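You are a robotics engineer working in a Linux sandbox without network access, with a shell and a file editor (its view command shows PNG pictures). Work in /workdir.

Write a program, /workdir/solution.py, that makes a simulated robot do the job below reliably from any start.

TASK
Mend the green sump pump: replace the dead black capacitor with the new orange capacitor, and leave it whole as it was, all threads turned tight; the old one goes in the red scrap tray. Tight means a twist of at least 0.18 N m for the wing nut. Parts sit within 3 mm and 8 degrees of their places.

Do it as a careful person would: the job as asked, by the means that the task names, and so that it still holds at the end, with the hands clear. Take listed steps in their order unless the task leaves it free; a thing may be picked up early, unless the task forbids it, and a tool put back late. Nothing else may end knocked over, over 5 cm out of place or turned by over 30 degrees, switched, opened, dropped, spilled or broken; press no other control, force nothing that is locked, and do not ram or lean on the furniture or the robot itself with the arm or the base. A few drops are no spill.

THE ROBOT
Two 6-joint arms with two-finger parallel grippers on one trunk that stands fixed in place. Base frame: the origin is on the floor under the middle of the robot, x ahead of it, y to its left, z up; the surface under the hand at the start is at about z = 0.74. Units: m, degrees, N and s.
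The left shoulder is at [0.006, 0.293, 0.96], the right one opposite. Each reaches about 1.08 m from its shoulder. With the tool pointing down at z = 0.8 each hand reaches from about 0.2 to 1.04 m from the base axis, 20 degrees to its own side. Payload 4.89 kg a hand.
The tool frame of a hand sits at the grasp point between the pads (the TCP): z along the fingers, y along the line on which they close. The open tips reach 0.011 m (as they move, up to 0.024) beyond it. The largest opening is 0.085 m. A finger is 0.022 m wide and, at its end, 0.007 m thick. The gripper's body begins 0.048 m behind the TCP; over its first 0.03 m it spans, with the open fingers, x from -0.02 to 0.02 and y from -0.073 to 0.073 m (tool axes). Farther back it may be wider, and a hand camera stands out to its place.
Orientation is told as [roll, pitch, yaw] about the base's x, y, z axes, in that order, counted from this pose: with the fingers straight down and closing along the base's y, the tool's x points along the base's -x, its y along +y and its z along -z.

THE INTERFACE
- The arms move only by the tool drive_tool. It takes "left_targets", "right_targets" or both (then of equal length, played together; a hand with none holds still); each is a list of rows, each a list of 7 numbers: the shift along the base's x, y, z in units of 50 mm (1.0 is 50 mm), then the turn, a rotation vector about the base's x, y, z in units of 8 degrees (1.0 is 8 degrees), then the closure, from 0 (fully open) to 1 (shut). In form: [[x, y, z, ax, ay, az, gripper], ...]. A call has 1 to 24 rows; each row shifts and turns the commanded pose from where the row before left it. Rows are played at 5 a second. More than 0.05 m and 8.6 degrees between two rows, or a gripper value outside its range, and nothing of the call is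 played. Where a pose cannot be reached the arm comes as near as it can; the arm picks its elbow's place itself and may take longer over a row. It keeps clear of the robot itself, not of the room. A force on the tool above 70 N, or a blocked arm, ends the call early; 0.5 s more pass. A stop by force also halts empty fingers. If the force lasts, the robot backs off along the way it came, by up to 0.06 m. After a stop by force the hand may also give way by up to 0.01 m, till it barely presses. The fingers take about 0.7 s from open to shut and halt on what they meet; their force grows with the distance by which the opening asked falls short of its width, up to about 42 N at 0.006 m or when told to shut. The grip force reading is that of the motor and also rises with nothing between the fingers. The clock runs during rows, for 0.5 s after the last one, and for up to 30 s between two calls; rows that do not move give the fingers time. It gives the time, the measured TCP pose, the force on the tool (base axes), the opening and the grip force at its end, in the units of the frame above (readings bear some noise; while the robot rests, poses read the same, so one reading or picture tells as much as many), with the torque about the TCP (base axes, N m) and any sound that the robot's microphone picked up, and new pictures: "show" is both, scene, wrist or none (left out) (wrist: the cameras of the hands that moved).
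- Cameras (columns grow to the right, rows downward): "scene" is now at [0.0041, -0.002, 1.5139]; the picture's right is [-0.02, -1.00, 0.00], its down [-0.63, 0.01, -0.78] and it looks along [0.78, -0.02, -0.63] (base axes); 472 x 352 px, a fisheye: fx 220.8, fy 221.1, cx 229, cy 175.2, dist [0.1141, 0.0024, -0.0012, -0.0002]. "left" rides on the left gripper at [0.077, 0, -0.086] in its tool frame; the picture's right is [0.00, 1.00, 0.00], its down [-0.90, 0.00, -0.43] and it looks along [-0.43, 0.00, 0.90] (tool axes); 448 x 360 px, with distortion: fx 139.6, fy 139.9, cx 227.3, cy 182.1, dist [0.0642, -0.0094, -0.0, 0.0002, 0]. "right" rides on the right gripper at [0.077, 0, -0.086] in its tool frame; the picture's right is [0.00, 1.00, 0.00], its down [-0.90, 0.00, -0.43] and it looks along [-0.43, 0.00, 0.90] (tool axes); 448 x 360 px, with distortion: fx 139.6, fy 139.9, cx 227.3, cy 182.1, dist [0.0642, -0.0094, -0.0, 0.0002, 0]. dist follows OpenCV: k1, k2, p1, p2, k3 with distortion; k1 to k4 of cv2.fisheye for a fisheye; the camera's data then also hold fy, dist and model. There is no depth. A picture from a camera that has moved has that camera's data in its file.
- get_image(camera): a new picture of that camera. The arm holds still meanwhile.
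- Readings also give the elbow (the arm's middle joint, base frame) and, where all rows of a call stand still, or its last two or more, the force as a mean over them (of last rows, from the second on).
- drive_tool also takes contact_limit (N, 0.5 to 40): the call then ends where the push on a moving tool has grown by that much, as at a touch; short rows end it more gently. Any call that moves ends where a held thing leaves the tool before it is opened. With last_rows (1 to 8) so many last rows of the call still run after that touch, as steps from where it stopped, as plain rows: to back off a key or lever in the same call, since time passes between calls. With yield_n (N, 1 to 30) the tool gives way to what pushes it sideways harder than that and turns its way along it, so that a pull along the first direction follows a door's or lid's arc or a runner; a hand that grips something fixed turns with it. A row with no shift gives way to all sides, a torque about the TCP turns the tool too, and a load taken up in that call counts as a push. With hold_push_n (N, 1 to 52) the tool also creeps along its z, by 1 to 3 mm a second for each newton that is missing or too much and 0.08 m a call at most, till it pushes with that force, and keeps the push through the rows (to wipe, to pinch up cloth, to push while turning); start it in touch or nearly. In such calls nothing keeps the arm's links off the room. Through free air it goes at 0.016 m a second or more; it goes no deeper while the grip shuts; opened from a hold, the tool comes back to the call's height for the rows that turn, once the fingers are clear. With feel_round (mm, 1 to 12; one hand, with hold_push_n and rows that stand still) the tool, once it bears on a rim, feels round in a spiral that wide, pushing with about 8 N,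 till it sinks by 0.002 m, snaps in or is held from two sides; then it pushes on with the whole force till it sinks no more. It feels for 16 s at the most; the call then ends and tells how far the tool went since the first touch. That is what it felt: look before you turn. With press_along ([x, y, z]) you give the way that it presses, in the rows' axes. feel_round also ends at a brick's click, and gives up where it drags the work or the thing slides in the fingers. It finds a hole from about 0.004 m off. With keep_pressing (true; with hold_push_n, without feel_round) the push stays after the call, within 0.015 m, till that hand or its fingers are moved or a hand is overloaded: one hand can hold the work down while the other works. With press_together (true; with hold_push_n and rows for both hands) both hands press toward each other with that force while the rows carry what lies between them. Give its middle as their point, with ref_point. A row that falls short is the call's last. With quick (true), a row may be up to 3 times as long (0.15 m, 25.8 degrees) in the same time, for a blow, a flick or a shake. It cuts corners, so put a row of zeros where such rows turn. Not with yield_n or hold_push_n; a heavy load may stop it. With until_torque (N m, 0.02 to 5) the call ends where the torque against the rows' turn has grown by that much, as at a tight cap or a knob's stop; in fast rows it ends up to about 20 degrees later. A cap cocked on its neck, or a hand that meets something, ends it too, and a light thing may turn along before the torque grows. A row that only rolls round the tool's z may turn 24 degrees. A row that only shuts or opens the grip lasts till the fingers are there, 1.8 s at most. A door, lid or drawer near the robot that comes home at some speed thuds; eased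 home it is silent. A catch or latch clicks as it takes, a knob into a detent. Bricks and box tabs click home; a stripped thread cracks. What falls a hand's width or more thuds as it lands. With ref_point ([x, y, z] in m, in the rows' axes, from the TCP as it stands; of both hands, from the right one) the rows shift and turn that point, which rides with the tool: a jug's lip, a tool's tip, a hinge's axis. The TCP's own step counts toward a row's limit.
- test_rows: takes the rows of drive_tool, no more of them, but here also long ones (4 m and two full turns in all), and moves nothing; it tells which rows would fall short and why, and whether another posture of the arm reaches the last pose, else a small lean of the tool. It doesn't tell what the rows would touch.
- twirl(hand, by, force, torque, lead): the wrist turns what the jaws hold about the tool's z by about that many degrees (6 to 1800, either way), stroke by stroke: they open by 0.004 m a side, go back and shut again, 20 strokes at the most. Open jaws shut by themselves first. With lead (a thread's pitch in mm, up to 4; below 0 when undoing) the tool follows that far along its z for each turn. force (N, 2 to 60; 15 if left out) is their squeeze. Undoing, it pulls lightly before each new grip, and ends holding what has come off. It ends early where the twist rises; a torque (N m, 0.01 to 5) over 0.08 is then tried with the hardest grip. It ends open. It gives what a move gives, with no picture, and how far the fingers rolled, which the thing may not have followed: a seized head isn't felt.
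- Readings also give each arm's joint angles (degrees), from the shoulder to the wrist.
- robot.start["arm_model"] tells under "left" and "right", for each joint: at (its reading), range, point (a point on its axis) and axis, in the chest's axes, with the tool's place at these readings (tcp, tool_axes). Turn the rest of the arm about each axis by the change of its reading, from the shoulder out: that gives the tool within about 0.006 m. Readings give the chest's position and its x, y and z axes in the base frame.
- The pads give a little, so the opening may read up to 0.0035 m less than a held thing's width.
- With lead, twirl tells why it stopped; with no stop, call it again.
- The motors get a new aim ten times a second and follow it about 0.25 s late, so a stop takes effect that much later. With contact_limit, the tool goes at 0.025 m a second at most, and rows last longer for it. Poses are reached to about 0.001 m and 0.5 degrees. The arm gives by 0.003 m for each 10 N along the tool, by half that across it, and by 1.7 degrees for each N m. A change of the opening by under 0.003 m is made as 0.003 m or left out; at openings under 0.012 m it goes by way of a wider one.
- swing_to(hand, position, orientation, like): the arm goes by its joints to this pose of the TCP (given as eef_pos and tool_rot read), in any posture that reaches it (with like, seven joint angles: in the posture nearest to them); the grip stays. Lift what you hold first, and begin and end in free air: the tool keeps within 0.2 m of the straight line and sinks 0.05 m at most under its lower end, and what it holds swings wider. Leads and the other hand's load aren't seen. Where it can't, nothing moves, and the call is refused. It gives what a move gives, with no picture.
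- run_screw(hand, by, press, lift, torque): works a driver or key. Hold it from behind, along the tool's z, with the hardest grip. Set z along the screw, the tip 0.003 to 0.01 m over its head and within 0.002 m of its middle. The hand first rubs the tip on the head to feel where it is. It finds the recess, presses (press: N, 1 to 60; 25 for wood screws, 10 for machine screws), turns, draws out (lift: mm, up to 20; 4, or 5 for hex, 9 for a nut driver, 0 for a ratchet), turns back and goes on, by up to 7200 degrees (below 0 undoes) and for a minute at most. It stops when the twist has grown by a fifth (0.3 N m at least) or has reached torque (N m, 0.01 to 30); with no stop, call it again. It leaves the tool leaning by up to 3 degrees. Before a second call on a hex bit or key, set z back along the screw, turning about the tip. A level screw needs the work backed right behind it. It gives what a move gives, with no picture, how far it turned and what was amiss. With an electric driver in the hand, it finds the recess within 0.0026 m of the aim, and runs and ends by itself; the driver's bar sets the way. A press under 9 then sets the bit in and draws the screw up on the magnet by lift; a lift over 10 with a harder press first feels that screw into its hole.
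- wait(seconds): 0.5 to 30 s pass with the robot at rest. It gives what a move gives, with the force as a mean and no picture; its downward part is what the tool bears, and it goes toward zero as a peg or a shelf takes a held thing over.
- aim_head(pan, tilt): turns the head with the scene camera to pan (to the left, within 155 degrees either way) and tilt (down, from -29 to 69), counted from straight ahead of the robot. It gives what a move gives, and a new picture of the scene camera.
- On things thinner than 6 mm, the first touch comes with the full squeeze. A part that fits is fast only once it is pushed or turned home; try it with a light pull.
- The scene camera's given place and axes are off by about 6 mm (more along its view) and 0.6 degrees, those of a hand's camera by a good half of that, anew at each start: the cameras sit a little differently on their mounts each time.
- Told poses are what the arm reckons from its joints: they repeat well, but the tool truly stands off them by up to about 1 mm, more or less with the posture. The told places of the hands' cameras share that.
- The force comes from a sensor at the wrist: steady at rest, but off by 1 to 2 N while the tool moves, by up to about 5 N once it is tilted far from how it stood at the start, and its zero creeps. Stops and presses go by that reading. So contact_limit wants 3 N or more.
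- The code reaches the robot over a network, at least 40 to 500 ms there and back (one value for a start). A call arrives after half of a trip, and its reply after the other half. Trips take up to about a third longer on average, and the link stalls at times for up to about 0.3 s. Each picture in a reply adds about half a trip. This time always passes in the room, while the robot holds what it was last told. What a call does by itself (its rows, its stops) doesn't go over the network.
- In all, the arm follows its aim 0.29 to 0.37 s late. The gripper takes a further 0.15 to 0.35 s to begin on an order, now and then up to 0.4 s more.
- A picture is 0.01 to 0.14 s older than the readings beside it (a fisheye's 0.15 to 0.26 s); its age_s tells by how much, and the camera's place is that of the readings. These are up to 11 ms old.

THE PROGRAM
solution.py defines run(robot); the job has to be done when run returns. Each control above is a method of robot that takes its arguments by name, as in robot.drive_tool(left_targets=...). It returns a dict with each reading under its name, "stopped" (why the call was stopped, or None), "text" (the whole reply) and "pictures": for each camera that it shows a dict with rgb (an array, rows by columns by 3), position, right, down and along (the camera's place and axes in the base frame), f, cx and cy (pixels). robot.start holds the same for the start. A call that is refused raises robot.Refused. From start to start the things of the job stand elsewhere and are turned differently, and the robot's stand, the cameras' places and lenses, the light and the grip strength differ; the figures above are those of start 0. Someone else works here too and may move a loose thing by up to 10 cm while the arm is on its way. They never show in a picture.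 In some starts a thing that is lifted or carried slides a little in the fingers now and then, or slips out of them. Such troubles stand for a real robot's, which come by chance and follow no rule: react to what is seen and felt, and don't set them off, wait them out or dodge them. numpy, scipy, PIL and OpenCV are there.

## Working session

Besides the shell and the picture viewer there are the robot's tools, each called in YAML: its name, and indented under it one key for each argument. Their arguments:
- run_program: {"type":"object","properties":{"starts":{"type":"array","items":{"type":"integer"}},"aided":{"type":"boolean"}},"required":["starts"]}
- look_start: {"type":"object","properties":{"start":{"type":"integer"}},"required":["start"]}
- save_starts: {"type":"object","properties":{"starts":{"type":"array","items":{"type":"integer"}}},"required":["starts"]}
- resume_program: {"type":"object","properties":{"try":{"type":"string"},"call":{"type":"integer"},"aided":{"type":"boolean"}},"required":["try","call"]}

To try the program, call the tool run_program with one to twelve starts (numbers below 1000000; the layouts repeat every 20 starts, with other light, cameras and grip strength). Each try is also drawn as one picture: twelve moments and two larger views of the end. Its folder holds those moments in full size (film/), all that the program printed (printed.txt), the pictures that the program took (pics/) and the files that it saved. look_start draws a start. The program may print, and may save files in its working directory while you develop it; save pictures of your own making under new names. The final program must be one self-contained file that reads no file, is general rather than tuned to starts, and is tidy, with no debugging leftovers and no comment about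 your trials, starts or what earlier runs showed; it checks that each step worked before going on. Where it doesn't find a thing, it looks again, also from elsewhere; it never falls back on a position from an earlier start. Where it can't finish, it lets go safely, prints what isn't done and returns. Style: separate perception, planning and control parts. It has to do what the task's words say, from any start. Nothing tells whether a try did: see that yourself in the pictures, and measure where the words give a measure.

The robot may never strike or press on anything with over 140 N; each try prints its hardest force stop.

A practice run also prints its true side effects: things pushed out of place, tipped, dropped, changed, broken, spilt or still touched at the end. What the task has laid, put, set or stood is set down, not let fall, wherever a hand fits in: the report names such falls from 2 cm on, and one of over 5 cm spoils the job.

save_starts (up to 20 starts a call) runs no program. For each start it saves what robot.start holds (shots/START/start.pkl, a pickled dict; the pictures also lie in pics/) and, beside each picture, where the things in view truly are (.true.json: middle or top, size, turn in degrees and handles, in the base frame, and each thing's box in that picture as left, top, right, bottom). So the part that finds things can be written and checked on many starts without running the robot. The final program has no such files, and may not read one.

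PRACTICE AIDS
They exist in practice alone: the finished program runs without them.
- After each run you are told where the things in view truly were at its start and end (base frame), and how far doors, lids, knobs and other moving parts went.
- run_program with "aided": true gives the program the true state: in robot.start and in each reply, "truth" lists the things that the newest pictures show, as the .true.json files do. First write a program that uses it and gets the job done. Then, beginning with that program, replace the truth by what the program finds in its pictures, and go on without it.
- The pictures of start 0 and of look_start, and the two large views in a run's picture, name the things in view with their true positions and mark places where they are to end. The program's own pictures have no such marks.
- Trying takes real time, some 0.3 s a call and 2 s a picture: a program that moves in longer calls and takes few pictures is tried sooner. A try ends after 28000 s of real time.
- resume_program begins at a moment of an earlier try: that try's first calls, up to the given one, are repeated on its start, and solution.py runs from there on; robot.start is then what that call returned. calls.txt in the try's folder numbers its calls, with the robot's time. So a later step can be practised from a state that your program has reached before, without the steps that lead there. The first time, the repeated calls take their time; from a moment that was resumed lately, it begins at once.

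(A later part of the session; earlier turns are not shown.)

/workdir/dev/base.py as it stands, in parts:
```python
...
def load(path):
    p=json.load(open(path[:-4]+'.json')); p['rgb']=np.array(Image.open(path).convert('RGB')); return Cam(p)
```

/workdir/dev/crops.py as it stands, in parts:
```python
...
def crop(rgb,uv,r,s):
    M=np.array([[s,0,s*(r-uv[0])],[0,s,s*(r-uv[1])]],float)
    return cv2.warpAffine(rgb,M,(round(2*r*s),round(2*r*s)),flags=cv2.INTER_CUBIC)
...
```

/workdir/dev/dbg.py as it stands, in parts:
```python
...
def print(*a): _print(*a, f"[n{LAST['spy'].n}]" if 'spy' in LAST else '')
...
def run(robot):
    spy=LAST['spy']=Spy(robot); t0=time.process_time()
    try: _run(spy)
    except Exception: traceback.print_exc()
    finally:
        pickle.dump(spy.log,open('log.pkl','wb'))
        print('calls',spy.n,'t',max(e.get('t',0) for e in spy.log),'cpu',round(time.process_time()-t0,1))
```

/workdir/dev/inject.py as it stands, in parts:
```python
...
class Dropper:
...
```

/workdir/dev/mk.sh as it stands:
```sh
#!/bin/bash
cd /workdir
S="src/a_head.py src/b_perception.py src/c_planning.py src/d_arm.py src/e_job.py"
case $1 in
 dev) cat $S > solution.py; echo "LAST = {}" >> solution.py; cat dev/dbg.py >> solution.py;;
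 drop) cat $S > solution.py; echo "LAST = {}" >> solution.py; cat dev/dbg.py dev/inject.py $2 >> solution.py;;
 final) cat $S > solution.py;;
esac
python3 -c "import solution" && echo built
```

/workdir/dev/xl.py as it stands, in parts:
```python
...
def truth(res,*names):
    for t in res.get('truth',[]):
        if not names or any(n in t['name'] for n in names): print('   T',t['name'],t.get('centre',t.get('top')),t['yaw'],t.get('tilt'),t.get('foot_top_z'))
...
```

run_program:
  starts: [118,119,120,121,122,123]
  aided: true

```text
start 118: the program ran to its end; ended at 125 s after 39 calls; force stops 0; side effects: sump nut1 is still touched; picture: runs/026_start118/film.png
truly, at the start (base frame, m): new orange capacitor middle [0.63, -0.112, 0.767], turned 58.0 degrees; sump pump cover middle [0.757, -0.03, 0.918], turned -90.0 degrees; wing nut middle [0.813, -0.03, 0.93], turned -90.0 degrees; wing nut middle [0.711, 0.029, 0.93], turned -90.0 degrees; wing nut middle [0.711, -0.089, 0.93], turned -90.0 degrees; red scrap tray top [0.8, 0.154, 0.744], turned -66.0 degrees
truly, at the end (base frame, m): new orange capacitor middle [0.63, -0.112, 0.767], turned 58.0 degrees; sump pump cover middle [0.757, -0.03, 0.918], turned -90.0 degrees; wing nut middle [0.813, -0.03, 0.936], turned -63.0 degrees; wing nut middle [0.711, 0.029, 0.93], turned -90.0 degrees; wing nut middle [0.711, -0.089, 0.93], turned -90.0 degrees; red scrap tray top [0.8, 0.154, 0.744], turned -66.0 degrees; green sump pump middle [0.753, -0.042, 0.836], turned -90.0 degrees; red scrap tray middle [0.8, 0.154, 0.755], turned -66.0 degrees; leaflet middle [1.016, -0.261, 0.873], turned -84.0 degrees; casing tube middle [0.755, 0.38, 0.809], turned -90.0 degrees
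Traceback (most recent call last):
  File "solution.py", line 1683, in run
    try: _run(spy)
         ~~~~^^^^^
  File "solution.py", line 1639, in run
    job.persist(step, part)
    ~~~~~~~~~~~^^^^^^^^^^^^
  File "solution.py", line 1580, in persist
    return step(part)
  File "solution.py", line 1512, in remove
    self.unscrew(part)
    ~~~~~~~~~~~~^^^^^^
  File "solution.py", line 1469, in unscrew
    stop = arm.to(arm.aim + UP * 0.009, 0.002).play(contact_limit=7.0)
  File "solution.py", line 1010, in play
    self.reply = self.robot.drive_tool(**{f'{self.side}_targets': rows[first:first + 24]}, **options)
                 ~~~~~~~~~~~~~~~~~~~~~^^^^^^^^^^^^^^^^^^^^^^^^^^^^^^^^^^^^^^^^^^^^^^^^^^^^^^^^^^^^^^^
  File "solution.py", line 1664, in call
    res=f(**kw)
  File "solution.py", line 1710, in drive_tool
    if s.wanted(s,job,load.part,k,tags): s.left=int(s.rng.integers(*CONFIG.get('rows',(0,16))))
       ~~~~~~~~^^^^^^^^^^^^^^^^^^^^^^^^
  File "solution.py", line 1727, in wanted
    if k>2 or s.todo['n']>=5: return False
              ~~~~~~^^^^^
TypeError: 'function' object is not subscriptable
calls 40 t 125.1 cpu 4.8 [n40]

start 119: the program ran to its end; ended at 122 s after 39 calls; force stops 0; side effects: sump nut1 is still touched; picture: runs/026_start119/film.png
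truly, at the start (base frame, m): new orange capacitor middle [0.492, -0.009, 0.767], turned 99.0 degrees; sump pump cover middle [0.607, -0.08, 0.918], turned -90.0 degrees; wing nut middle [0.663, -0.08, 0.93], turned -90.0 degrees; wing nut middle [0.561, -0.021, 0.93], turned -90.0 degrees; wing nut middle [0.561, -0.139, 0.93], turned -90.0 degrees; red scrap tray top [0.517, 0.131, 0.744], turned -87.0 degrees; casing tube middle [0.605, 0.33, 0.809], turned -90.0 degrees; red scrap tray middle [0.517, 0.131, 0.755], turned -87.0 degrees
truly, at the end (base frame, m): new orange capacitor middle [0.492, -0.009, 0.767], turned 99.0 degrees; sump pump cover middle [0.607, -0.08, 0.918], turned -90.0 degrees; wing nut middle [0.663, -0.08, 0.936], turned -58.0 degrees; wing nut middle [0.561, -0.021, 0.93], turned -90.0 degrees; wing nut middle [0.561, -0.139, 0.93], turned -90.0 degrees; red scrap tray top [0.517, 0.131, 0.744], turned -87.0 degrees; green sump pump middle [0.603, -0.092, 0.836], turned -90.0 degrees; red scrap tray middle [0.517, 0.131, 0.755], turned -87.0 degrees; leaflet middle [0.803, -0.38, 0.873], turned -92.0 degrees; casing tube middle [0.605, 0.33, 0.809], turned -90.0 degrees
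Traceback (most recent call last):
  File "solution.py", line 1683, in run
    try: _run(spy)
         ~~~~^^^^^
  File "solution.py", line 1639, in run
    job.persist(step, part)
    ~~~~~~~~~~~^^^^^^^^^^^^
  File "solution.py", line 1580, in persist
    return step(part)
  File "solution.py", line 1512, in remove
    self.unscrew(part)
    ~~~~~~~~~~~~^^^^^^
  File "solution.py", line 1469, in unscrew
    stop = arm.to(arm.aim + UP * 0.009, 0.002).play(contact_limit=7.0)
  File "solution.py", line 1010, in play
    self.reply = self.robot.drive_tool(**{f'{self.side}_targets': rows[first:first + 24]}, **options)
                 ~~~~~~~~~~~~~~~~~~~~~^^^^^^^^^^^^^^^^^^^^^^^^^^^^^^^^^^^^^^^^^^^^^^^^^^^^^^^^^^^^^^^
  File "solution.py", line 1664, in call
    res=f(**kw)
  File "solution.py", line 1710, in drive_tool
    if s.wanted(s,job,load.part,k,tags): s.left=int(s.rng.integers(*CONFIG.get('rows',(0,16))))
       ~~~~~~~~^^^^^^^^^^^^^^^^^^^^^^^^
  File "solution.py", line 1727, in wanted
    if k>2 or s.todo['n']>=5: return False
              ~~~~~~^^^^^
TypeError: 'function' object is not subscriptable
calls 40 t 122.2 cpu 5.2 [n40]

start 120: the program ran to its end; ended at 111 s after 38 calls; force stops 0; side effects: sump nut1 is still touched; picture: runs/026_start120/film.png
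truly, at the start (base frame, m): new orange capacitor middle [0.747, -0.329, 0.767], turned -178.0 degrees; sump pump cover middle [0.857, -0.13, 0.918], turned -90.0 degrees; wing nut middle [0.811, -0.071, 0.93], turned -90.0 degrees; wing nut middle [0.811, -0.189, 0.93], turned -90.0 degrees; red scrap tray top [0.743, 0.103, 0.744], turned -55.0 degrees
truly, at the end (base frame, m): new orange capacitor middle [0.747, -0.329, 0.767], turned -178.0 degrees; sump pump cover middle [0.857, -0.13, 0.918], turned -90.0 degrees; wing nut middle [0.913, -0.131, 0.936], turned -68.0 degrees; wing nut middle [0.811, -0.071, 0.93], turned -90.0 degrees; wing nut middle [0.811, -0.189, 0.93], turned -90.0 degrees; red scrap tray top [0.743, 0.103, 0.744], turned -55.0 degrees; green sump pump middle [0.853, -0.142, 0.836], turned -90.0 degrees; leaflet middle [1.109, -0.385, 0.873], turned -104.0 degrees; red scrap tray middle [0.743, 0.103, 0.755], turned -55.0 degrees; casing tube middle [0.855, 0.28, 0.809], turned -90.0 degrees
Traceback (most recent call last):
  File "solution.py", line 1683, in run
    try: _run(spy)
         ~~~~^^^^^
  File "solution.py", line 1639, in run
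    job.persist(step, part)
    ~~~~~~~~~~~^^^^^^^^^^^^
  File "solution.py", line 1580, in persist
    return step(part)
  File "solution.py", line 1512, in remove
    self.unscrew(part)
    ~~~~~~~~~~~~^^^^^^
  File "solution.py", line 1469, in unscrew
    stop = arm.to(arm.aim + UP * 0.009, 0.002).play(contact_limit=7.0)
  File "solution.py", line 1010, in play
    self.reply = self.robot.drive_tool(**{f'{self.side}_targets': rows[first:first + 24]}, **options)
                 ~~~~~~~~~~~~~~~~~~~~~^^^^^^^^^^^^^^^^^^^^^^^^^^^^^^^^^^^^^^^^^^^^^^^^^^^^^^^^^^^^^^^
  File "solution.py", line 1664, in call
    res=f(**kw)
  File "solution.py", line 1710, in drive_tool
    if s.wanted(s,job,load.part,k,tags): s.left=int(s.rng.integers(*CONFIG.get('rows',(0,16))))
       ~~~~~~~~^^^^^^^^^^^^^^^^^^^^^^^^
  File "solution.py", line 1727, in wanted
    if k>2 or s.todo['n']>=5: return False
              ~~~~~~^^^^^
TypeError: 'function' object is not subscriptable
calls 39 t 110.5 cpu 4.8 [n39]

start 121: the program ran to its end; ended at 128 s after 39 calls; force stops 0; side effects: sump nut1 is still touched; picture: runs/026_start121/film.png
truly, at the start (base frame, m): new orange capacitor middle [0.725, -0.151, 0.767], turned 35.0 degrees; sump pump cover middle [0.807, 0.02, 0.918], turned -90.0 degrees; wing nut middle [0.863, 0.02, 0.93], turned -90.0 degrees; wing nut middle [0.761, -0.039, 0.93], turned -90.0 degrees; red scrap tray top [0.796, 0.273, 0.744], turned -68.0 degrees
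truly, at the end (base frame, m): new orange capacitor middle [0.725, -0.151, 0.767], turned 35.0 degrees; sump pump cover middle [0.807, 0.02, 0.918], turned -90.0 degrees; wing nut middle [0.863, 0.02, 0.936], turned -109.0 degrees; wing nut middle [0.761, 0.079, 0.93], turned -90.0 degrees; wing nut middle [0.761, -0.039, 0.93], turned -90.0 degrees; red scrap tray top [0.796, 0.273, 0.744], turned -68.0 degrees; green sump pump middle [0.803, 0.008, 0.836], turned -90.0 degrees; red scrap tray middle [0.796, 0.273, 0.755], turned -68.0 degrees; casing tube middle [0.805, 0.43, 0.809], turned -90.0 degrees
Traceback (most recent call last):
  File "solution.py", line 1683, in run
    try: _run(spy)
         ~~~~^^^^^
  File "solution.py", line 1639, in run
    job.persist(step, part)
    ~~~~~~~~~~~^^^^^^^^^^^^
  File "solution.py", line 1580, in persist
    return step(part)
  File "solution.py", line 1512, in remove
    self.unscrew(part)
    ~~~~~~~~~~~~^^^^^^
  File "solution.py", line 1469, in unscrew
    stop = arm.to(arm.aim + UP * 0.009, 0.002).play(contact_limit=7.0)
  File "solution.py", line 1010, in play
    self.reply = self.robot.drive_tool(**{f'{self.side}_targets': rows[first:first + 24]}, **options)
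                 ~~~~~~~~~~~~~~~~~~~~~^^^^^^^^^^^^^^^^^^^^^^^^^^^^^^^^^^^^^^^^^^^^^^^^^^^^^^^^^^^^^^^
  File "solution.py", line 1664, in call
    res=f(**kw)
  File "solution.py", line 1710, in drive_tool
    if s.wanted(s,job,load.part,k,tags): s.left=int(s.rng.integers(*CONFIG.get('rows',(0,16))))
       ~~~~~~~~^^^^^^^^^^^^^^^^^^^^^^^^
  File "solution.py", line 1727, in wanted
    if k>2 or s.todo['n']>=5: return False
              ~~~~~~^^^^^
TypeError: 'function' object is not subscriptable
calls 40 t 127.9 cpu 4.9 [n40]

start 122: the program ran to its end; ended at 115 s after 40 calls; force stops 0; side effects: sump nut1 is still touched; picture: runs/026_start122/film.png
truly, at the start (base frame, m): sump pump cover middle [0.707, 0.02, 0.918], turned -90.0 degrees; wing nut middle [0.661, 0.079, 0.93], turned -90.0 degrees; wing nut middle [0.661, -0.039, 0.93], turned -90.0 degrees; red scrap tray top [0.638, 0.235, 0.744], turned -75.0 degrees; red scrap tray middle [0.638, 0.235, 0.755], turned -75.0 degrees; casing tube middle [0.705, 0.43, 0.809], turned -90.0 degrees
truly, at the end (base frame, m): new orange capacitor middle [0.813, 0.031, 0.767], turned 0.0 degrees; sump pump cover middle [0.707, 0.02, 0.918], turned -90.0 degrees; wing nut middle [0.763, 0.02, 0.936], turned -110.0 degrees; wing nut middle [0.661, 0.079, 0.93], turned -90.0 degrees; wing nut middle [0.661, -0.039, 0.93], turned -90.0 degrees; red scrap tray top [0.638, 0.235, 0.744], turned -75.0 degrees; green sump pump middle [0.703, 0.008, 0.836], turned -90.0 degrees; red scrap tray middle [0.638, 0.235, 0.755], turned -75.0 degrees; leaflet middle [0.918, -0.354, 0.873], turned -95.0 degrees; casing tube middle [0.705, 0.43, 0.809], turned -90.0 degrees
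Traceback (most recent call last):
  File "solution.py", line 1683, in run
    try: _run(spy)
         ~~~~^^^^^
  File "solution.py", line 1639, in run
    job.persist(step, part)
    ~~~~~~~~~~~^^^^^^^^^^^^
  File "solution.py", line 1580, in persist
    return step(part)
  File "solution.py", line 1512, in remove
    self.unscrew(part)
    ~~~~~~~~~~~~^^^^^^
  File "solution.py", line 1469, in unscrew
    stop = arm.to(arm.aim + UP * 0.009, 0.002).play(contact_limit=7.0)
  File "solution.py", line 1010, in play
    self.reply = self.robot.drive_tool(**{f'{self.side}_targets': rows[first:first + 24]}, **options)
                 ~~~~~~~~~~~~~~~~~~~~~^^^^^^^^^^^^^^^^^^^^^^^^^^^^^^^^^^^^^^^^^^^^^^^^^^^^^^^^^^^^^^^
  File "solution.py", line 1664, in call
    res=f(**kw)
  File "solution.py", line 1710, in drive_tool
    if s.wanted(s,job,load.part,k,tags): s.left=int(s.rng.integers(*CONFIG.get('rows',(0,16))))
       ~~~~~~~~^^^^^^^^^^^^^^^^^^^^^^^^
  File "solution.py", line 1727, in wanted
    if k>2 or s.todo['n']>=5: return False
              ~~~~~~^^^^^
TypeError: 'function' object is not subscriptable
calls 41 t 114.5 cpu 4.6 [n41]

start 123: the program ran to its end; ended at 111 s after 39 calls; force stops 0; side effects: sump nut1 is still touched; picture: runs/026_start123/film.png
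truly, at the start (base frame, m): new orange capacitor middle [0.782, 0.01, 0.767], turned 137.0 degrees; sump pump cover middle [0.657, -0.08, 0.918], turned -90.0 degrees; wing nut middle [0.713, -0.08, 0.93], turned -90.0 degrees; wing nut middle [0.611, -0.021, 0.93], turned -90.0 degrees; wing nut middle [0.611, -0.139, 0.93], turned -90.0 degrees; red scrap tray top [0.513, 0.118, 0.744], turned -59.0 degrees; casing tube middle [0.655, 0.33, 0.809], turned -90.0 degrees; red scrap tray middle [0.513, 0.118, 0.755], turned -59.0 degrees
truly, at the end (base frame, m): new orange capacitor middle [0.782, 0.01, 0.767], turned 137.0 degrees; sump pump cover middle [0.657, -0.08, 0.918], turned -90.0 degrees; wing nut middle [0.713, -0.08, 0.936], turned -67.0 degrees; wing nut middle [0.611, -0.021, 0.93], turned -90.0 degrees; wing nut middle [0.611, -0.139, 0.93], turned -90.0 degrees; red scrap tray top [0.513, 0.118, 0.744], turned -59.0 degrees; green sump pump middle [0.653, -0.092, 0.836], turned -90.0 degrees; red scrap tray middle [0.513, 0.118, 0.755], turned -59.0 degrees; leaflet middle [0.887, -0.444, 0.873], turned -77.0 degrees; casing tube middle [0.655, 0.33, 0.809], turned -90.0 degrees
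Traceback (most recent call last):
  File "solution.py", line 1683, in run
    try: _run(spy)
         ~~~~^^^^^
  File "solution.py", line 1639, in run
    job.persist(step, part)
    ~~~~~~~~~~~^^^^^^^^^^^^
  File "solution.py", line 1580, in persist
    return step(part)
  File "solution.py", line 1512, in remove
    self.unscrew(part)
    ~~~~~~~~~~~~^^^^^^
  File "solution.py", line 1469, in unscrew
    stop = arm.to(arm.aim + UP * 0.009, 0.002).play(contact_limit=7.0)
  File "solution.py", line 1010, in play
    self.reply = self.robot.drive_tool(**{f'{self.side}_targets': rows[first:first + 24]}, **options)
                 ~~~~~~~~~~~~~~~~~~~~~^^^^^^^^^^^^^^^^^^^^^^^^^^^^^^^^^^^^^^^^^^^^^^^^^^^^^^^^^^^^^^^
  File "solution.py", line 1664, in call
    res=f(**kw)
  File "solution.py", line 1710, in drive_tool
    if s.wanted(s,job,load.part,k,tags): s.left=int(s.rng.integers(*CONFIG.get('rows',(0,16))))
       ~~~~~~~~^^^^^^^^^^^^^^^^^^^^^^^^
  File "solution.py", line 1727, in wanted
    if k>2 or s.todo['n']>=5: return False
              ~~~~~~^^^^^
TypeError: 'function' object is not subscriptable
calls 40 t 111.1 cpu 5.3 [n40]
```

```bash
cd /workdir; cat > dev/one.py <<'E'
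CONFIG={'seed':0}
TODO={'n':0}
def wanted(s,job,part,k,tags):
    if k>2 or TODO['n']>=5: return False
    p={'wing nut':0.4,'cover':0.0,'clamp bar':0.25,'cushion cap':0.4,'dead capacitor':0.5,'new capacitor':0.6}[part.kind.name]
    if part in TODO or s.rng.random()>p: return False
    TODO[part]=1; TODO['n']+=1
    return True
_outer=run
def run(robot):
    TODO.clear(); TODO['n']=0
    _outer(Dropper(robot,wanted))
E
sed -i 's/except Exception: traceback.print_exc()/except Exception: _print(traceback.format_exc(limit=-3)[-700:])/' dev/dbg.py
dev/mk.sh drop dev/one.py
```

```text
built
```

run_program:
  starts: [118,119,120,121,122,123]
  aided: true

```text
start 118: the program ran to its end; ended at 1396 s after 471 calls; force stops 0; side effects: none; picture: runs/027_start118/film.png
truly, at the start (base frame, m): new orange capacitor middle [0.63, -0.112, 0.767], turned 58.0 degrees; sump pump cover middle [0.757, -0.03, 0.918], turned -90.0 degrees; wing nut middle [0.813, -0.03, 0.93], turned -90.0 degrees; wing nut middle [0.711, 0.029, 0.93], turned -90.0 degrees; wing nut middle [0.711, -0.089, 0.93], turned -90.0 degrees; red scrap tray top [0.8, 0.154, 0.744], turned -66.0 degrees
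truly, at the end (base frame, m): sump pump cover middle [0.756, -0.031, 0.918], turned -90.0 degrees; dead black capacitor middle [0.799, 0.153, 0.771], turned -156.0 degrees; red scrap tray top [0.8, 0.154, 0.744], turned -66.0 degrees
DROP wing nut [n42]
Trouble: the wing nut left the fingers. [n42]
DROP cushion cap [n143]
Trouble: the cushion cap left the fingers. [n143]
DROP dead capacitor [n163]
Trouble: the dead capacitor left the fingers. [n163]
Trouble: the fingers did not close on the wing nut. [n308]
Trouble: the fingers did not close on the wing nut. [n324]
Trouble: the fingers did not close on the wing nut. [n341]
The pump is mended. [n465]
calls 468 t 1395.6 cpu 35.0 [n468]

start 119: the program ran to its end; ended at 1025 s after 354 calls; force stops 2, the hardest at 99 N; side effects: none; picture: runs/027_start119/film.png
truly, at the start (base frame, m): new orange capacitor middle [0.492, -0.009, 0.767], turned 99.0 degrees; sump pump cover middle [0.607, -0.08, 0.918], turned -90.0 degrees; wing nut middle [0.663, -0.08, 0.93], turned -90.0 degrees; wing nut middle [0.561, -0.021, 0.93], turned -90.0 degrees; wing nut middle [0.561, -0.139, 0.93], turned -90.0 degrees; red scrap tray top [0.517, 0.131, 0.744], turned -87.0 degrees; casing tube middle [0.605, 0.33, 0.809], turned -90.0 degrees; red scrap tray middle [0.517, 0.131, 0.755], turned -87.0 degrees
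truly, at the end (base frame, m): new orange capacitor middle [0.596, -0.08, 0.883], turned 99.0 degrees; sump pump cover middle [0.607, -0.08, 0.918], turned -90.0 degrees; wing nut middle [0.663, -0.08, 0.93], turned -91.0 degrees; wing nut middle [0.561, -0.021, 0.93], turned 17.0 degrees; wing nut middle [0.509, -0.171, 0.75], turned 145.0 degrees; dead black capacitor middle [0.517, 0.13, 0.771], turned -105.0 degrees; red scrap tray top [0.517, 0.131, 0.744], turned -87.0 degrees; casing tube middle [0.605, 0.33, 0.809], turned -90.0 degrees
DROP wing nut [n109]
Trouble: the wing nut left the fingers. [n109]
Trouble: the hand met something on its way. [n332]
Trouble: the hand met something on its way. [n342]
Stopped: no way was found to move the wing nut. Not done: fit and tighten wing nut 3; check that the dead capacitor is in the tray. [n350]
calls 353 t 1025.1 cpu 31.7 [n353]

start 120: the program ran to its end; ended at 775 s after 325 calls; force stops 0; side effects: none; picture: runs/027_start120/film.png
truly, at the start (base frame, m): new orange capacitor middle [0.747, -0.329, 0.767], turned -178.0 degrees; sump pump cover middle [0.857, -0.13, 0.918], turned -90.0 degrees; wing nut middle [0.811, -0.071, 0.93], turned -90.0 degrees; wing nut middle [0.811, -0.189, 0.93], turned -90.0 degrees; red scrap tray top [0.743, 0.103, 0.744], turned -55.0 degrees
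truly, at the end (base frame, m): new orange capacitor middle [0.771, -0.329, 0.755], turned -119.0 degrees; red cushion cap middle [0.575, -0.18, 0.746], turned -90.0 degrees; sump pump cover middle [0.876, -0.349, 0.786], turned 0.0 degrees; clamp bar middle [0.656, -0.311, 0.744], turned -90.0 degrees; wing nut middle [0.656, -0.211, 0.75], turned -58.0 degrees; wing nut middle [0.655, -0.051, 0.75], turned -49.0 degrees; dead black capacitor middle [0.743, 0.102, 0.771], turned -75.0 degrees; red scrap tray top [0.743, 0.103, 0.744], turned -55.0 degrees
DROP new capacitor [n165]
Trouble: the new capacitor left the fingers. [n165]
Trouble: the fingers met something above the new capacitor. [n185]
Trouble: the new capacitor did not keep still. [n211]
Trouble: the new capacitor did not keep still. [n237]
Trouble: the new capacitor did not keep still. [n263]
Trouble: the new capacitor did not keep still. [n289]
Trouble: the new capacitor did not keep still. [n321]
Stopped: the trouble keeps coming back. Not done: fit the new capacitor; fit the cushion cap; fit the clamp bar; fit the cover; fit and tighten wing nut 1; fit and tighten wing nut 2; fit and tighten wing nut 3; check that the dead capacitor is in the tray. [n321]
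calls 324 t 775.3 cpu 42.6 [n324]

start 121: the program ran to its end; ended at 686 s after 229 calls; force stops 0; side effects: sump cap dead was dropped, not set down; picture: runs/027_start121/film.png
truly, at the start (base frame, m): new orange capacitor middle [0.725, -0.151, 0.767], turned 35.0 degrees; sump pump cover middle [0.807, 0.02, 0.918], turned -90.0 degrees; wing nut middle [0.863, 0.02, 0.93], turned -90.0 degrees; wing nut middle [0.761, -0.039, 0.93], turned -90.0 degrees; red scrap tray top [0.796, 0.273, 0.744], turned -68.0 degrees
truly, at the end (base frame, m): new orange capacitor middle [0.725, -0.151, 0.767], turned 35.0 degrees; red cushion cap middle [0.708, 0.177, 0.746], turned -120.0 degrees; sump pump cover middle [0.627, -0.081, 0.786], turned -90.0 degrees; clamp bar middle [0.748, 0.107, 0.744], turned -18.0 degrees; wing nut middle [0.616, 0.12, 0.75], turned 67.0 degrees; wing nut middle [0.585, 0.049, 0.75], turned 51.0 degrees; wing nut middle [0.742, 0.066, 0.752], turned -48.0 degrees; dead black capacitor middle [0.809, 0.12, 0.755], turned -122.0 degrees; red scrap tray top [0.795, 0.274, 0.744], turned -68.0 degrees
DROP wing nut [n49]
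Trouble: the wing nut left the fingers. [n49]
Trouble: the wing nut did not keep still. [n79]
DROP wing nut [n145]
Trouble: the wing nut left the fingers. [n145]
DROP clamp bar [n175]
Trouble: the clamp bar left the fingers. [n175]
DROP cushion cap [n189]
Trouble: the cushion cap left the fingers. [n189]
DROP dead capacitor [n205]
Trouble: the dead capacitor left the fingers. [n205]
Stopped: no way was found to move the dead capacitor. Not done: put the dead capacitor in the tray; fit the new capacitor; fit the cushion cap; fit the clamp bar; fit the cover; fit and tighten wing nut 1; fit and tighten wing nut 2; fit and tighten wing nut 3; check that the dead capacitor is in the tray. [n221]
calls 224 t 685.5 cpu 34.3 [n224]

start 122: the program ran to its end; ended at 830 s after 332 calls; force stops 1, the hardest at 70 N; side effects: sump cap dead was dropped, not set down; picture: runs/027_start122/film.png
truly, at the start (base frame, m): sump pump cover middle [0.707, 0.02, 0.918], turned -90.0 degrees; wing nut middle [0.661, 0.079, 0.93], turned -90.0 degrees; wing nut middle [0.661, -0.039, 0.93], turned -90.0 degrees; red scrap tray top [0.638, 0.235, 0.744], turned -75.0 degrees; red scrap tray middle [0.638, 0.235, 0.755], turned -75.0 degrees; casing tube middle [0.705, 0.43, 0.809], turned -90.0 degrees
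truly, at the end (base frame, m): red cushion cap middle [0.528, -0.094, 0.746], turned 6.0 degrees; sump pump cover middle [0.447, 0.23, 0.786], turned -90.0 degrees; clamp bar middle [0.395, 0.079, 0.744], turned -90.0 degrees; wing nut middle [0.515, 0.118, 0.75], turned 65.0 degrees; wing nut middle [0.485, 0.039, 0.75], turned 50.0 degrees; wing nut middle [0.475, -0.016, 0.746], turned -146.0 degrees; dead black capacitor middle [0.618, 0.206, 0.759], turned -73.0 degrees; red scrap tray top [0.636, 0.234, 0.744], turned -75.0 degrees
DROP wing nut [n50]
Trouble: the wing nut left the fingers. [n50]
DROP wing nut [n118]
Trouble: the wing nut left the fingers. [n118]
DROP cushion cap [n156]
Trouble: the cushion cap left the fingers. [n156]
DROP dead capacitor [n172]
Trouble: the dead capacitor left the fingers. [n172]
Trouble: the arm fell short of its goal. [n184]
Trouble: the fingers met something above the new capacitor. [n198]
Trouble: the fingers met something above the new capacitor. [n216]
Trouble: the arm fell short of its goal. [n241]
Trouble: the arm fell short of its goal. [n270]
Trouble: the hand met something on its way. [n298]
Stopped: the new capacitor was not found. Not done: fit the new capacitor; fit the cushion cap; fit the clamp bar; fit the cover; fit and tighten wing nut 1; fit and tighten wing nut 2; fit and tighten wing nut 3; check that the dead capacitor is in the tray. [n325]
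calls 328 t 829.5 cpu 50.2 [n328]

start 123: the program ran to its end; ended at 1134 s after 439 calls; force stops 0; side effects: none; picture: runs/027_start123/film.png
truly, at the start (base frame, m): new orange capacitor middle [0.782, 0.01, 0.767], turned 137.0 degrees; sump pump cover middle [0.657, -0.08, 0.918], turned -90.0 degrees; wing nut middle [0.713, -0.08, 0.93], turned -90.0 degrees; wing nut middle [0.611, -0.021, 0.93], turned -90.0 degrees; wing nut middle [0.611, -0.139, 0.93], turned -90.0 degrees; red scrap tray top [0.513, 0.118, 0.744], turned -59.0 degrees; casing tube middle [0.655, 0.33, 0.809], turned -90.0 degrees; red scrap tray middle [0.513, 0.118, 0.755], turned -59.0 degrees
truly, at the end (base frame, m): sump pump cover middle [0.656, -0.08, 0.918], turned -90.0 degrees; wing nut middle [0.611, -0.021, 0.93], turned 24.0 degrees; dead black capacitor middle [0.513, 0.12, 0.771], turned -75.0 degrees; red scrap tray top [0.513, 0.118, 0.744], turned -59.0 degrees
DROP wing nut [n42]
Trouble: the wing nut left the fingers. [n42]
DROP wing nut [n114]
Trouble: the wing nut left the fingers. [n114]
Trouble: the fingers did not close on the wing nut. [n266]
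Trouble: the fingers did not close on the wing nut. [n283]
Trouble: the wing nut left the fingers. [n306]
The pump is mended. [n434]
calls 437 t 1133.8 cpu 40.1 [n437]
```

```bash
cd /workdir; cat > dev/story.py <<'E'
"""compact story: one line per phase, with the belief and the truth of the part"""
import sys,pickle,numpy as np
KEY={'wing nut':'wing nut','cover':'cover','clamp bar':'clamp bar','cushion cap':'cushion','dead capacitor':'black','new capacitor':'orange','scrap tray':'tray'}
L=pickle.load(open(f'/workdir/runs/{sys.argv[1]}/log.pkl','rb')); a,b=int(sys.argv[2]),int(sys.argv[3])
SKIP={'play','<lambda>','persist','refit','fetch','first','<genexpr>','remove','look','drive_tool','call','travel','pause','expect_free'}
prev=None; truth={}
rows=[]
for e in L:
    for t in e.get('truth',[]):
        if 'centre' in t: truth.setdefault(t['name'],{})
    if not a<=e['n']<=b: continue
    tag='/'.join(t for t in e['tags'] if t not in SKIP)[-30:]
    h='left' if 'left_targets' in e['kw'] else 'right' if 'right_targets' in e['kw'] else None
    s=f"{e['n']} {tag}"
    if h:
        f=lambda k,d=0,m=1:' '.join(f'{x*m:.{d}f}' for x in e[h+'_'+k])
        s+=f" {h[0]}[{f('eef_pos',0,1000)}] r[{f('tool_rot')}] w{e[h+'_width']*1000:.1f}"
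        if e['stopped']: s+=f" F[{f('ft_force')}] "+('touch' if 'as was asked' in e['stopped'] else e['stopped'][:70])
    if e['part'] and e['part'][1] is not None:
        n,p,yaw,fit,tilt=e['part']
        s+=f" B({p[0]*1000:.0f} {p[1]*1000:.0f} {p[2]*1000:.0f} y{yaw:.0f} t{tilt})"
        c=[t for t in e.get('truth',[]) if KEY[n] in t['name'] and 'centre' in t]
        if c:
            t=min(c,key=lambda t:np.linalg.norm(np.array(t['centre'])-p)); q=np.array(t['centre'])*1000
            s+=f" T({q[0]:.0f} {q[1]:.0f} {q[2]:.0f} y{t['yaw']:.0f} t{t['tilt']:.0f})"
    if h or not rows or rows[-1][0]!=tag:
        if rows and rows[-1][0]==tag and not rows[-1][2]: rows.pop()
        rows.append((tag,s,bool(h and e['stopped'])))
for r in rows: print(r[1])
E
python3 dev/story.py 027_start118 43 50; python3 dev/story.py 027_start118 296 375
```

```text
43 recover/free_hand r[544 -80 865] r[0 0 20] w40.2 B(812 -30 926 y20 t0) T(711 -89 930 y-90 t0)
44 recover/free_hand/rise r[544 -80 905] r[0 0 20] w40.2 B(812 -30 926 y20 t0) T(711 -89 930 y-90 t0)
45 recover/sits_in_pump r[812 -31 995] r[0 -0 20] w48.0 B(812 -30 932 y90 t0) T(711 -89 930 y-90 t0)
49 recover/search r[764 -81 1050] r[0 -0 0] w84.6 B(812 -30 926 y90 t0) T(711 -89 930 y-90 t0)
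296 press_home/touch_top r[744 -30 1006] r[0 -0 -90] w0.0 B(744 -30 872 y90 t0) T(756 -31 918 y-90 t0)
297 press_home/touch_top/lower r[744 -30 985] r[0 -0 -90] w0.0 F[1 -0 0] touch B(744 -30 872 y90 t0) T(756 -31 918 y-90 t0)
299 press_home r[744 -30 985] r[0 0 -90] w0.0 B(744 -30 872 y90 t0) T(756 -31 918 y-90 t0)
300 press_home/rise r[744 -30 1004] r[0 -0 -90] w0.0 B(744 -30 872 y90 t0) T(756 -31 918 y-90 t0)
301 park/take/use/rest r[360 -309 1169] r[-0 0 0] w0.0 B(563 -203 747 y9 t98) T(575 -200 746 y99 t98)
304 park/take/look_closely l[576 -200 818] r[0 -8 -171] w48.4 B(563 -203 747 y9 t98) T(575 -200 746 y99 t98)
306 park/take/grip l[584 -198 818] r[0 -8 -172] w48.4 B(566 -201 747 y8 t98) T(575 -200 746 y99 t98)
307 park/take/grip/lower l[584 -199 767] r[0 -8 -172] w48.4 B(566 -201 747 y8 t98) T(575 -200 746 y99 t98)
308 park/take/grip l[584 -198 767] r[0 -8 -172] w10.5 B(566 -201 747 y8 t98) T(571 -208 748 y65 t88)
309 recover/free_hand l[585 -199 766] r[0 -8 -172] w40.6 B(566 -201 747 y8 t98) T(570 -210 746 y62 t98)
310 recover/free_hand/rise l[584 -198 807] r[0 -8 -172] w40.6 B(566 -201 747 y8 t98) T(570 -210 746 y62 t98)
315 recover/search l[644 160 1050] r[0 0 0] w85.0 B(566 -201 747 y8 t98) T(570 -210 746 y62 t98)
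317 park/take/use/rest l[360 310 1170] r[0 0 0] w85.0 B(556 -207 747 y-30 t98) T(570 -210 746 y62 t98)
320 park/take/look_closely r[568 -213 817] r[0 -8 150] w48.0 B(556 -207 747 y-30 t98) T(570 -210 746 y62 t98)
322 park/take/grip r[577 -214 817] r[0 -8 150] w48.0 B(561 -205 747 y-30 t98) T(570 -210 746 y62 t98)
323 park/take/grip/lower r[578 -214 766] r[0 -8 150] w48.0 B(561 -205 747 y-30 t98) T(570 -210 746 y62 t98)
324 park/take/grip r[579 -214 771] r[0 -8 150] w17.5 B(561 -205 747 y-30 t98) T(568 -212 750 y44 t81)
325 recover/free_hand r[578 -214 772] r[0 -8 150] w40.2 B(561 -205 747 y-30 t98) T(495 -202 746 y-24 t98)
326 recover/free_hand/rise r[577 -214 806] r[0 -8 150] w40.2 B(561 -205 747 y-30 t98) T(495 -202 746 y-24 t98)
333 recover/search r[644 160 1050] r[0 0 -0] w85.0 B(561 -205 747 y-30 t98) T(495 -202 746 y-24 t98)
337 park/take/look_closely r[493 -208 817] r[-0 -8 70] w48.4 B(498 -196 747 y-110 t98) T(495 -202 746 y-24 t98)
339 park/take/grip r[490 -209 817] r[0 -8 64] w48.4 B(500 -193 747 y-116 t98) T(495 -202 746 y-24 t98)
340 park/take/grip/lower r[491 -209 766] r[0 -8 64] w48.4 B(500 -193 747 y-116 t98) T(495 -202 746 y-24 t98)
341 park/take/grip r[493 -210 772] r[-1 -8 64] w16.8 B(500 -193 747 y-116 t98) T(500 -204 752 y-11 t82)
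342 recover/free_hand r[493 -210 772] r[-1 -8 64] w40.2 B(500 -193 747 y-116 t98) T(497 -182 750 y-38 t0)
343 recover/free_hand/rise r[491 -210 806] r[-0 -8 64] w40.2 B(500 -193 747 y-116 t98) T(497 -182 750 y-38 t0)
350 recover/search r[644 160 1049] r[-0 -0 -0] w85.0 B(500 -193 747 y-116 t98) T(497 -182 750 y-38 t0)
354 take/look_closely r[494 -186 804] r[0 0 52] w48.4 B(495 -186 740 y52 t0) T(497 -182 750 y-38 t0)
356 take/grip r[497 -183 804] r[0 0 52] w48.4 B(497 -182 740 y52 t0) T(497 -182 750 y-38 t0)
357 take/grip/lower r[497 -182 765] r[0 0 52] w48.4 B(497 -182 740 y52 t0) T(497 -182 750 y-38 t0)
358 take/grip r[497 -182 765] r[0 0 52] w31.6 B(497 -182 740 y52 t0) T(497 -182 750 y-38 t0)
359 load_sag B(497 -182 740 y52 t0) T(497 -182 750 y-38 t0)
360 lift r[498 -182 795] r[0 0 52] w31.6 B(497 -182 740 y52 t0) T(497 -182 780 y-38 t0)
362 carry r[811 -30 973] r[0 -0 20] w31.6 B(497 -182 740 y52 t0) T(545 -80 750 y53 t0)
363 load_sag B(497 -182 740 y52 t0) T(545 -80 750 y53 t0)
364 feel_in/lower r[812 -30 956] r[0 -0 20] w31.6 F[2 -1 -0] touch B(497 -182 740 y52 t0) T(545 -80 750 y53 t0)
365 feel_in/lower r[813 -30 951] r[-0 -0 20] w31.6 F[1 -1 -0] touch B(497 -182 740 y52 t0) T(545 -80 750 y53 t0)
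367 tighten r[812 -30 962] r[0 0 110] w48.0 B(812 -30 926 y52 t0) T(813 -30 936 y-70 t0)
368 tighten/stroke r[812 -30 962] r[1 0 -150] w9.0 B(812 -30 926 y52 t0) T(813 -30 935 y43 t0)
369 tighten/wind_back r[812 -30 962] r[0 0 -174] w39.8 B(812 -30 926 y52 t0) T(813 -30 935 y42 t0)
370 tighten/stroke r[812 -30 962] r[0 0 -149] w7.4 B(812 -30 926 y52 t0) T(813 -30 934 y41 t0)
371 tighten/wind_back r[812 -30 961] r[0 -0 -173] w39.8 B(812 -30 926 y52 t0) T(813 -30 934 y41 t0)
372 tighten/stroke r[812 -30 961] r[0 0 -150] w8.2 B(812 -30 926 y52 t0) T(813 -30 933 y41 t0)
373 tighten/wind_back r[812 -30 960] r[0 -0 -174] w40.2 B(812 -30 926 y52 t0) T(813 -30 933 y40 t0)
374 tighten/stroke r[812 -30 960] r[0 0 -150] w8.2 B(812 -30 926 y52 t0) T(813 -30 932 y40 t0)
375 tighten/wind_back r[812 -30 959] r[0 -0 -173] w40.2 B(812 -30 926 y52 t0) T(813 -30 932 y40 t0)
```

```bash
cd /workdir; python3 dev/story.py 027_start119 322 354; echo; python3 dev/story.py 027_start120 165 215
```

```text
323 tighten/stroke r[561 -22 958] r[-0 0 -142] w3.5 B(561 -23 926 y140 t0) T(561 -21 930 y-142 t0)
324 tighten/wind_back r[561 -23 957] r[0 0 -166] w40.0 B(561 -23 926 y140 t0) T(561 -21 930 y-142 t0)
325 tighten/stroke r[560 -22 957] r[0 0 23] w6.0 F[-1 1 0] stopped in row 15 (right hand): the torque grew by the amount asked; t B(561 -23 926 y140 t0) T(561 -21 930 y30 t0)
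329 tighten/stroke r[560 -22 957] r[0 0 4] w8.8 B(561 -23 926 y140 t0) T(561 -21 930 y17 t0)
331 tighten r[560 -23 984] r[0 0 3] w39.5 B(561 -23 920 y140 t0) T(561 -21 930 y17 t0)
332 park/take/look_closely r[509 -174 836] r[0 -0 55] w47.5 F[-2 -0 1] stopped in row 18 (right hand): the force on the tool passed its limit B(508 -174 760 y55 t180) T(509 -171 750 y145 t180)
333 recover/free_hand r[509 -174 836] r[0 -0 55] w55.5 B(508 -174 760 y55 t180) T(509 -171 750 y145 t180)
334 recover/free_hand/rise r[509 -174 876] r[0 -0 55] w55.5 B(508 -174 760 y55 t180) T(509 -171 750 y145 t180)
339 recover/search r[495 -271 1049] r[0 0 0] w85.3 B(508 -174 760 y55 t180) T(509 -171 750 y145 t180)
342 park/take/look_closely r[518 -169 828] r[-2 -6 56] w48.5 F[-6 -4 2] stopped in row 2 (right hand): the force on the tool passed its limit  B(509 -174 760 y56 t180) T(509 -171 750 y145 t180)
343 recover/free_hand r[517 -170 828] r[-3 -6 56] w56.5 B(509 -174 760 y56 t180) T(509 -171 750 y145 t180)
344 recover/free_hand/rise r[519 -170 870] r[-2 -5 56] w56.5 B(509 -174 760 y56 t180) T(509 -171 750 y145 t180)
349 recover/search r[495 -272 1050] r[-0 0 0] w85.3 B(509 -174 760 y56 t180) T(509 -171 750 y145 t180)
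351 withdraw/free_hand r[495 -272 1050] r[-0 0 0] w85.3
352 withdraw/free_hand/rise r[495 -271 1091] r[-0 0 0] w85.3
353 withdraw/rest r[360 -310 1170] r[0 0 0] w85.3

165 carry r[748 -329 960] r[-0 -0 -45] w0.0 F[-0 0 0] stopped in row 1: the held thing left the tool B(747 -329 740 y0 t0) T(770 -329 755 y-106 t90)
166 recover/free_hand r[748 -329 960] r[-0 -0 -45] w40.0 B(747 -329 740 y0 t0) T(770 -329 755 y-106 t90)
167 recover/free_hand/rise r[747 -329 1000] r[-0 -0 -45] w40.0 B(747 -329 740 y0 t0) T(770 -329 755 y-106 t90)
168 recover/sits_in_pump r[845 -130 974] r[0 0 90] w50.0 B(846 -130 876 y90 t0) T(770 -329 755 y-106 t90)
169 recover/sits_in_pump/touch_top r[845 -130 974] r[0 0 90] w0.0 B(846 -130 876 y90 t0) T(770 -329 755 y-106 t90)
170 r/sits_in_pump/touch_top/lower r[846 -130 930] r[0 0 90] w0.0 B(846 -130 876 y90 t0) T(770 -329 755 y-106 t90)
171 recover/sits_in_pump/rise r[845 -130 950] r[0 0 90] w0.0 B(846 -130 876 y90 t0) T(770 -329 755 y-106 t90)
174 recover/search r[865 -180 1050] r[0 0 0] w85.1 B(846 -130 876 y90 t0) T(770 -329 755 y-106 t90)
182 park/take/look_closely r[780 -303 839] r[-0 -0 -31] w50.4 B(773 -329 755 y74 t90) T(770 -329 755 y-106 t90)
184 park/take/grip r[780 -303 839] r[-0 -0 -32] w78.5 B(772 -329 755 y73 t90) T(770 -329 755 y-106 t90)
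185 park/take/grip/lower r[780 -303 779] r[-0 -0 -32] w78.5 F[0 -0 0] touch B(772 -329 755 y73 t90) T(771 -329 755 y-119 t90)
186 recover/free_hand r[780 -303 778] r[-0 -0 -32] w85.1 B(772 -329 755 y73 t90) T(771 -329 755 y-119 t90)
187 recover/free_hand/rise r[781 -303 819] r[-0 -0 -32] w85.1 B(772 -329 755 y73 t90) T(771 -329 755 y-119 t90)
190 recover/search r[865 -180 1050] r[0 0 0] w85.1 B(772 -329 755 y73 t90) T(771 -329 755 y-119 t90)
210 park/take/look_closely r[773 -330 840] r[-0 6 150] w50.4 B(751 -317 755 y-30 t90) T(771 -329 755 y-119 t90)
212 recover/free_hand r[773 -330 840] r[-0 6 150] w58.3 B(774 -330 755 y60 t90) T(771 -329 755 y-119 t90)
213 recover/free_hand/rise r[773 -330 880] r[-0 6 150] w58.3 B(774 -330 755 y60 t90) T(771 -329 755 y-119 t90)
214 recover/search r[844 -89 1050] r[-0 0 -0] w85.1 B(774 -330 755 y60 t90) T(771 -329 755 y-119 t90)
```

```bash
cd /workdir; python3 - <<'E'
import pickle,numpy as np
L=pickle.load(open('runs/027_start119/log.pkl','rb'))
for n in (332,340,341,342):
    e=L[n-1]; print(n,e['tags'],e['text'][:420].replace('\n',' | '))
    k=[k for k in e['kw'] if 'targets' in k]
    if k:
        r=np.array(e['kw'][k[0]]); p=np.array([x for x in L[:n-1] if 'right_eef_pos' in x][-1]['right_eef_pos'])
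        print(np.c_[np.round(p+np.cumsum(r[:,:3],0)*0.05,3),np.round(np.cumsum(r[:,3:6],0)*8)][::2].tolist()); print(e['right_joint angles'],e['right_elbow'])
E
ls runs/027_start119/pics | tail -12
```

```text
332 ['persist', 'refit', 'fetch', 'park', 'take', 'look_closely', 'travel', 'play'] t: 969.3 | left_eef_pos: [0.3598, 0.3106, 1.1703] | left_tool_rot: [-0.1, -0.1, -0.1] | left_ft_force: [0.5, -0.2, -0.5] | left_torque: [0.03, 0.07, 0.02] | left_width: 0.0853 | left_finger_force: 0.0 | left_joint angles: [-4.8, -27.4, 0.0, 106.4, 79.1, 89.9, -4.9] | left_elbow: [-0.1339, 0.3968, 1.337] | right_eef_pos: [0.5086, -0.1744, 0.8357] | right_tool_rot: [0.0, -0.2, 54.9] | right_ft_force: [-2.0, -0.1, 1.4] | right_torque: [-0.01, 
[[0.56, -0.023, 1.006, 0.0, 0.0, 0.0], [0.56, -0.023, 1.006, 0.0, -0.0, 35.0], [0.56, -0.023, 1.006, 0.0, -0.0, 52.0], [0.547, -0.061, 1.006, 0.0, -0.0, 52.0], [0.521, -0.137, 1.006, -0.0, -0.0, 52.0], [0.508, -0.175, 1.006, -0.0, -0.0, 52.0], [0.508, -0.175, 0.939, -0.0, -0.0, 52.0], [0.508, -0.175, 0.871, -0.0, -0.0, 52.0], [0.508, -0.175, 0.804, -0.0, -0.0, 52.0]]
[13.4, 17.5, 0.0, 119.8, 137.4, 89.9, -41.5] [0.1819, -0.3841, 1.3648]
340 ['persist', 'recover', 'search', 'look'] taken
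341 ['persist', 'refit', 'fetch', 'park', 'take', 'look_closely', 'travel', 'play'] t: 995.4 | left_eef_pos: [0.3591, 0.3108, 1.1706] | left_tool_rot: [-0.1, -0.1, -0.1] | left_ft_force: [1.1, -0.8, 0.0] | left_torque: [0.12, 0.15, 0.01] | left_width: 0.0853 | left_finger_force: 0.0 | left_joint angles: [-4.8, -27.3, 0.0, 106.4, 79.1, 89.9, -4.9] | left_elbow: [-0.134, 0.397, 1.3379] | right_eef_pos: [0.5177, -0.1689, 0.8315] | right_tool_rot: [-2.1, -4.9, 55.8] | right_ft_force: [5.2, 4.6, 62.8] | right_torque: [1.42, -1.
[[0.495, -0.271, 1.049, 0.0, -0.0, 18.0], [0.495, -0.271, 1.049, 0.0, -0.0, 55.0], [0.495, -0.271, 1.049, 0.0, 0.0, 55.0], [0.504, -0.206, 1.02, 0.0, -0.0, 55.0], [0.509, -0.173, 1.006, 0.0, -0.0, 55.0], [0.509, -0.173, 0.938, 0.0, -0.0, 55.0], [0.509, -0.173, 0.871, 0.0, -0.0, 55.0], [0.509, -0.173, 0.803, 0.0, -0.0, 55.0]]
[12.9, 18.0, 0.0, 122.2, 145.2, 88.2, -42.7] [0.186, -0.3841, 1.3639]
342 ['persist', 'refit', 'fetch', 'park', 'take', 'look_closely', 'travel', 'play'] t: 996.5 | left_eef_pos: [0.3599, 0.3107, 1.1703] | left_tool_rot: [-0.1, -0.1, -0.1] | left_ft_force: [1.3, -0.1, -0.4] | left_torque: [0.04, 0.17, 0.01] | left_width: 0.0853 | left_finger_force: 0.0 | left_joint angles: [-4.7, -27.4, 0.0, 106.3, 79.1, 89.9, -4.8] | left_elbow: [-0.134, 0.397, 1.3371] | right_eef_pos: [0.5177, -0.1691, 0.8276] | right_tool_rot: [-2.5, -6.1, 55.8] | right_ft_force: [-6.4, -3.7, 1.5] | right_torque: [0.36, -
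[[0.513, -0.171, 0.818, -1.0, 2.0, -0.0], [0.509, -0.173, 0.804, -3.0, 4.0, -0.0]]
[12.7, 18.1, 0.0, 123.5, 147.7, 87.6, -42.9] [0.187, -0.384, 1.3638]
388_right.json
388_right.png
390_right.json
390_right.png
392_right.json
392_right.png
398_right.json
398_right.png
400_right.json
400_right.png
402_right.json
402_right.png
```

```bash
cd /workdir; python3 - <<'E'
import pickle,numpy as np
L=pickle.load(open('runs/027_start119/log.pkl','rb'))
e=L[340]; print(e['right_ft_force'],e['right_torque'],e['right_eef_pos'],e['right_tool_rot'])
for t in e['truth']: print({k:v for k,v in t.items() if k!='box'})
E
ls runs/027_start119/film; python3 - <<'E'
from PIL import Image
import glob
a=Image.open('/workdir/runs/027_start119/film.png'); print(a.size)
fs=sorted(glob.glob('/workdir/runs/027_start119/film/*')); print([Image.open(f).size for f in fs[:2]])
W=Image.new('RGB',(1400,700))
for i,f in enumerate(fs[-3:-1]):
    im=Image.open(f); w,h=im.size; W.paste(im.crop((w*0.3,h*0.15,w*0.8,h*0.82)).resize((700,700),Image.LANCZOS),(700*i,0))
W.save('/workdir/tmp/v.png')
E
```

```text
[5.2, 4.6, 62.8] [1.42, -1.74, 0.05] [0.5177, -0.1689, 0.8315] [-2.1, -4.9, 55.8]
{'name': 'new orange capacitor', 'centre': [0.595, -0.08, 0.884], 'size': [0.03, 0.03, 0.055], 'yaw': 99.0, 'tilt': 0, 'foot_top_z': [0.856, 0.911]}
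{'name': 'sump pump cover', 'centre': [0.607, -0.08, 0.918], 'size': [0.137, 0.132, 0.092], 'yaw': -90.0, 'tilt': 0, 'foot_top_z': [0.872, 0.964], 'handles': [[0.595, -0.08, 0.956]]}
{'name': 'wing nut', 'centre': [0.663, -0.08, 0.93], 'size': [0.032, 0.015, 0.02], 'yaw': -91.0, 'tilt': 0, 'foot_top_z': [0.92, 0.94]}
{'name': 'wing nut', 'centre': [0.561, -0.022, 0.93], 'size': [0.032, 0.015, 0.02], 'yaw': 17.0, 'tilt': 0, 'foot_top_z': [0.92, 0.94]}
{'name': 'wing nut', 'centre': [0.509, -0.171, 0.75], 'size': [0.032, 0.015, 0.02], 'yaw': 145.0, 'tilt': 180, 'foot_top_z': [0.74, 0.76]}
{'name': 'dead black capacitor', 'centre': [0.517, 0.13, 0.771], 'size': [0.03, 0.03, 0.055], 'yaw': -105.0, 'tilt': 0, 'foot_top_z': [0.744, 0.799]}
{'name': 'red scrap tray', 'top': [0.517, 0.131, 0.744], 'size': [0.104, 0.134], 'yaw': -87.0}
{'name': 'green sump pump', 'centre': [0.603, -0.093, 0.836], 'size': [0.186, 0.141, 0.192], 'yaw': -90.0, 'tilt': 0, 'foot_top_z': [0.74, 0.932]}
{'name': 'red scrap tray', 'centre': [0.517, 0.131, 0.755], 'size': [0.11, 0.14, 0.03], 'yaw': -87.0, 'tilt': 0, 'foot_top_z': [0.74, 0.77]}
{'name': 'leaflet', 'centre': [0.803, -0.38, 0.873], 'size': [0.42, 0.193, 0.265], 'yaw': -92.0, 'tilt': 0, 'foot_top_z': [0.74, 1.005]}
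{'name': 'casing tube', 'centre': [0.605, 0.33, 0.809], 'size': [0.06, 0.06, 0.137], 'yaw': -90.0, 'tilt': 0, 'foot_top_z': [0.74, 0.877]}
00_0s.png
01_45s.png
02_76s.png
03_125s.png
04_178s.png
05_227s.png
06_326s.png
07_408s.png
08_565s.png
09_782s.png
10_875s.png
11_1025s.png
(1280, 1000)
[(640, 400), (640, 400)]
```

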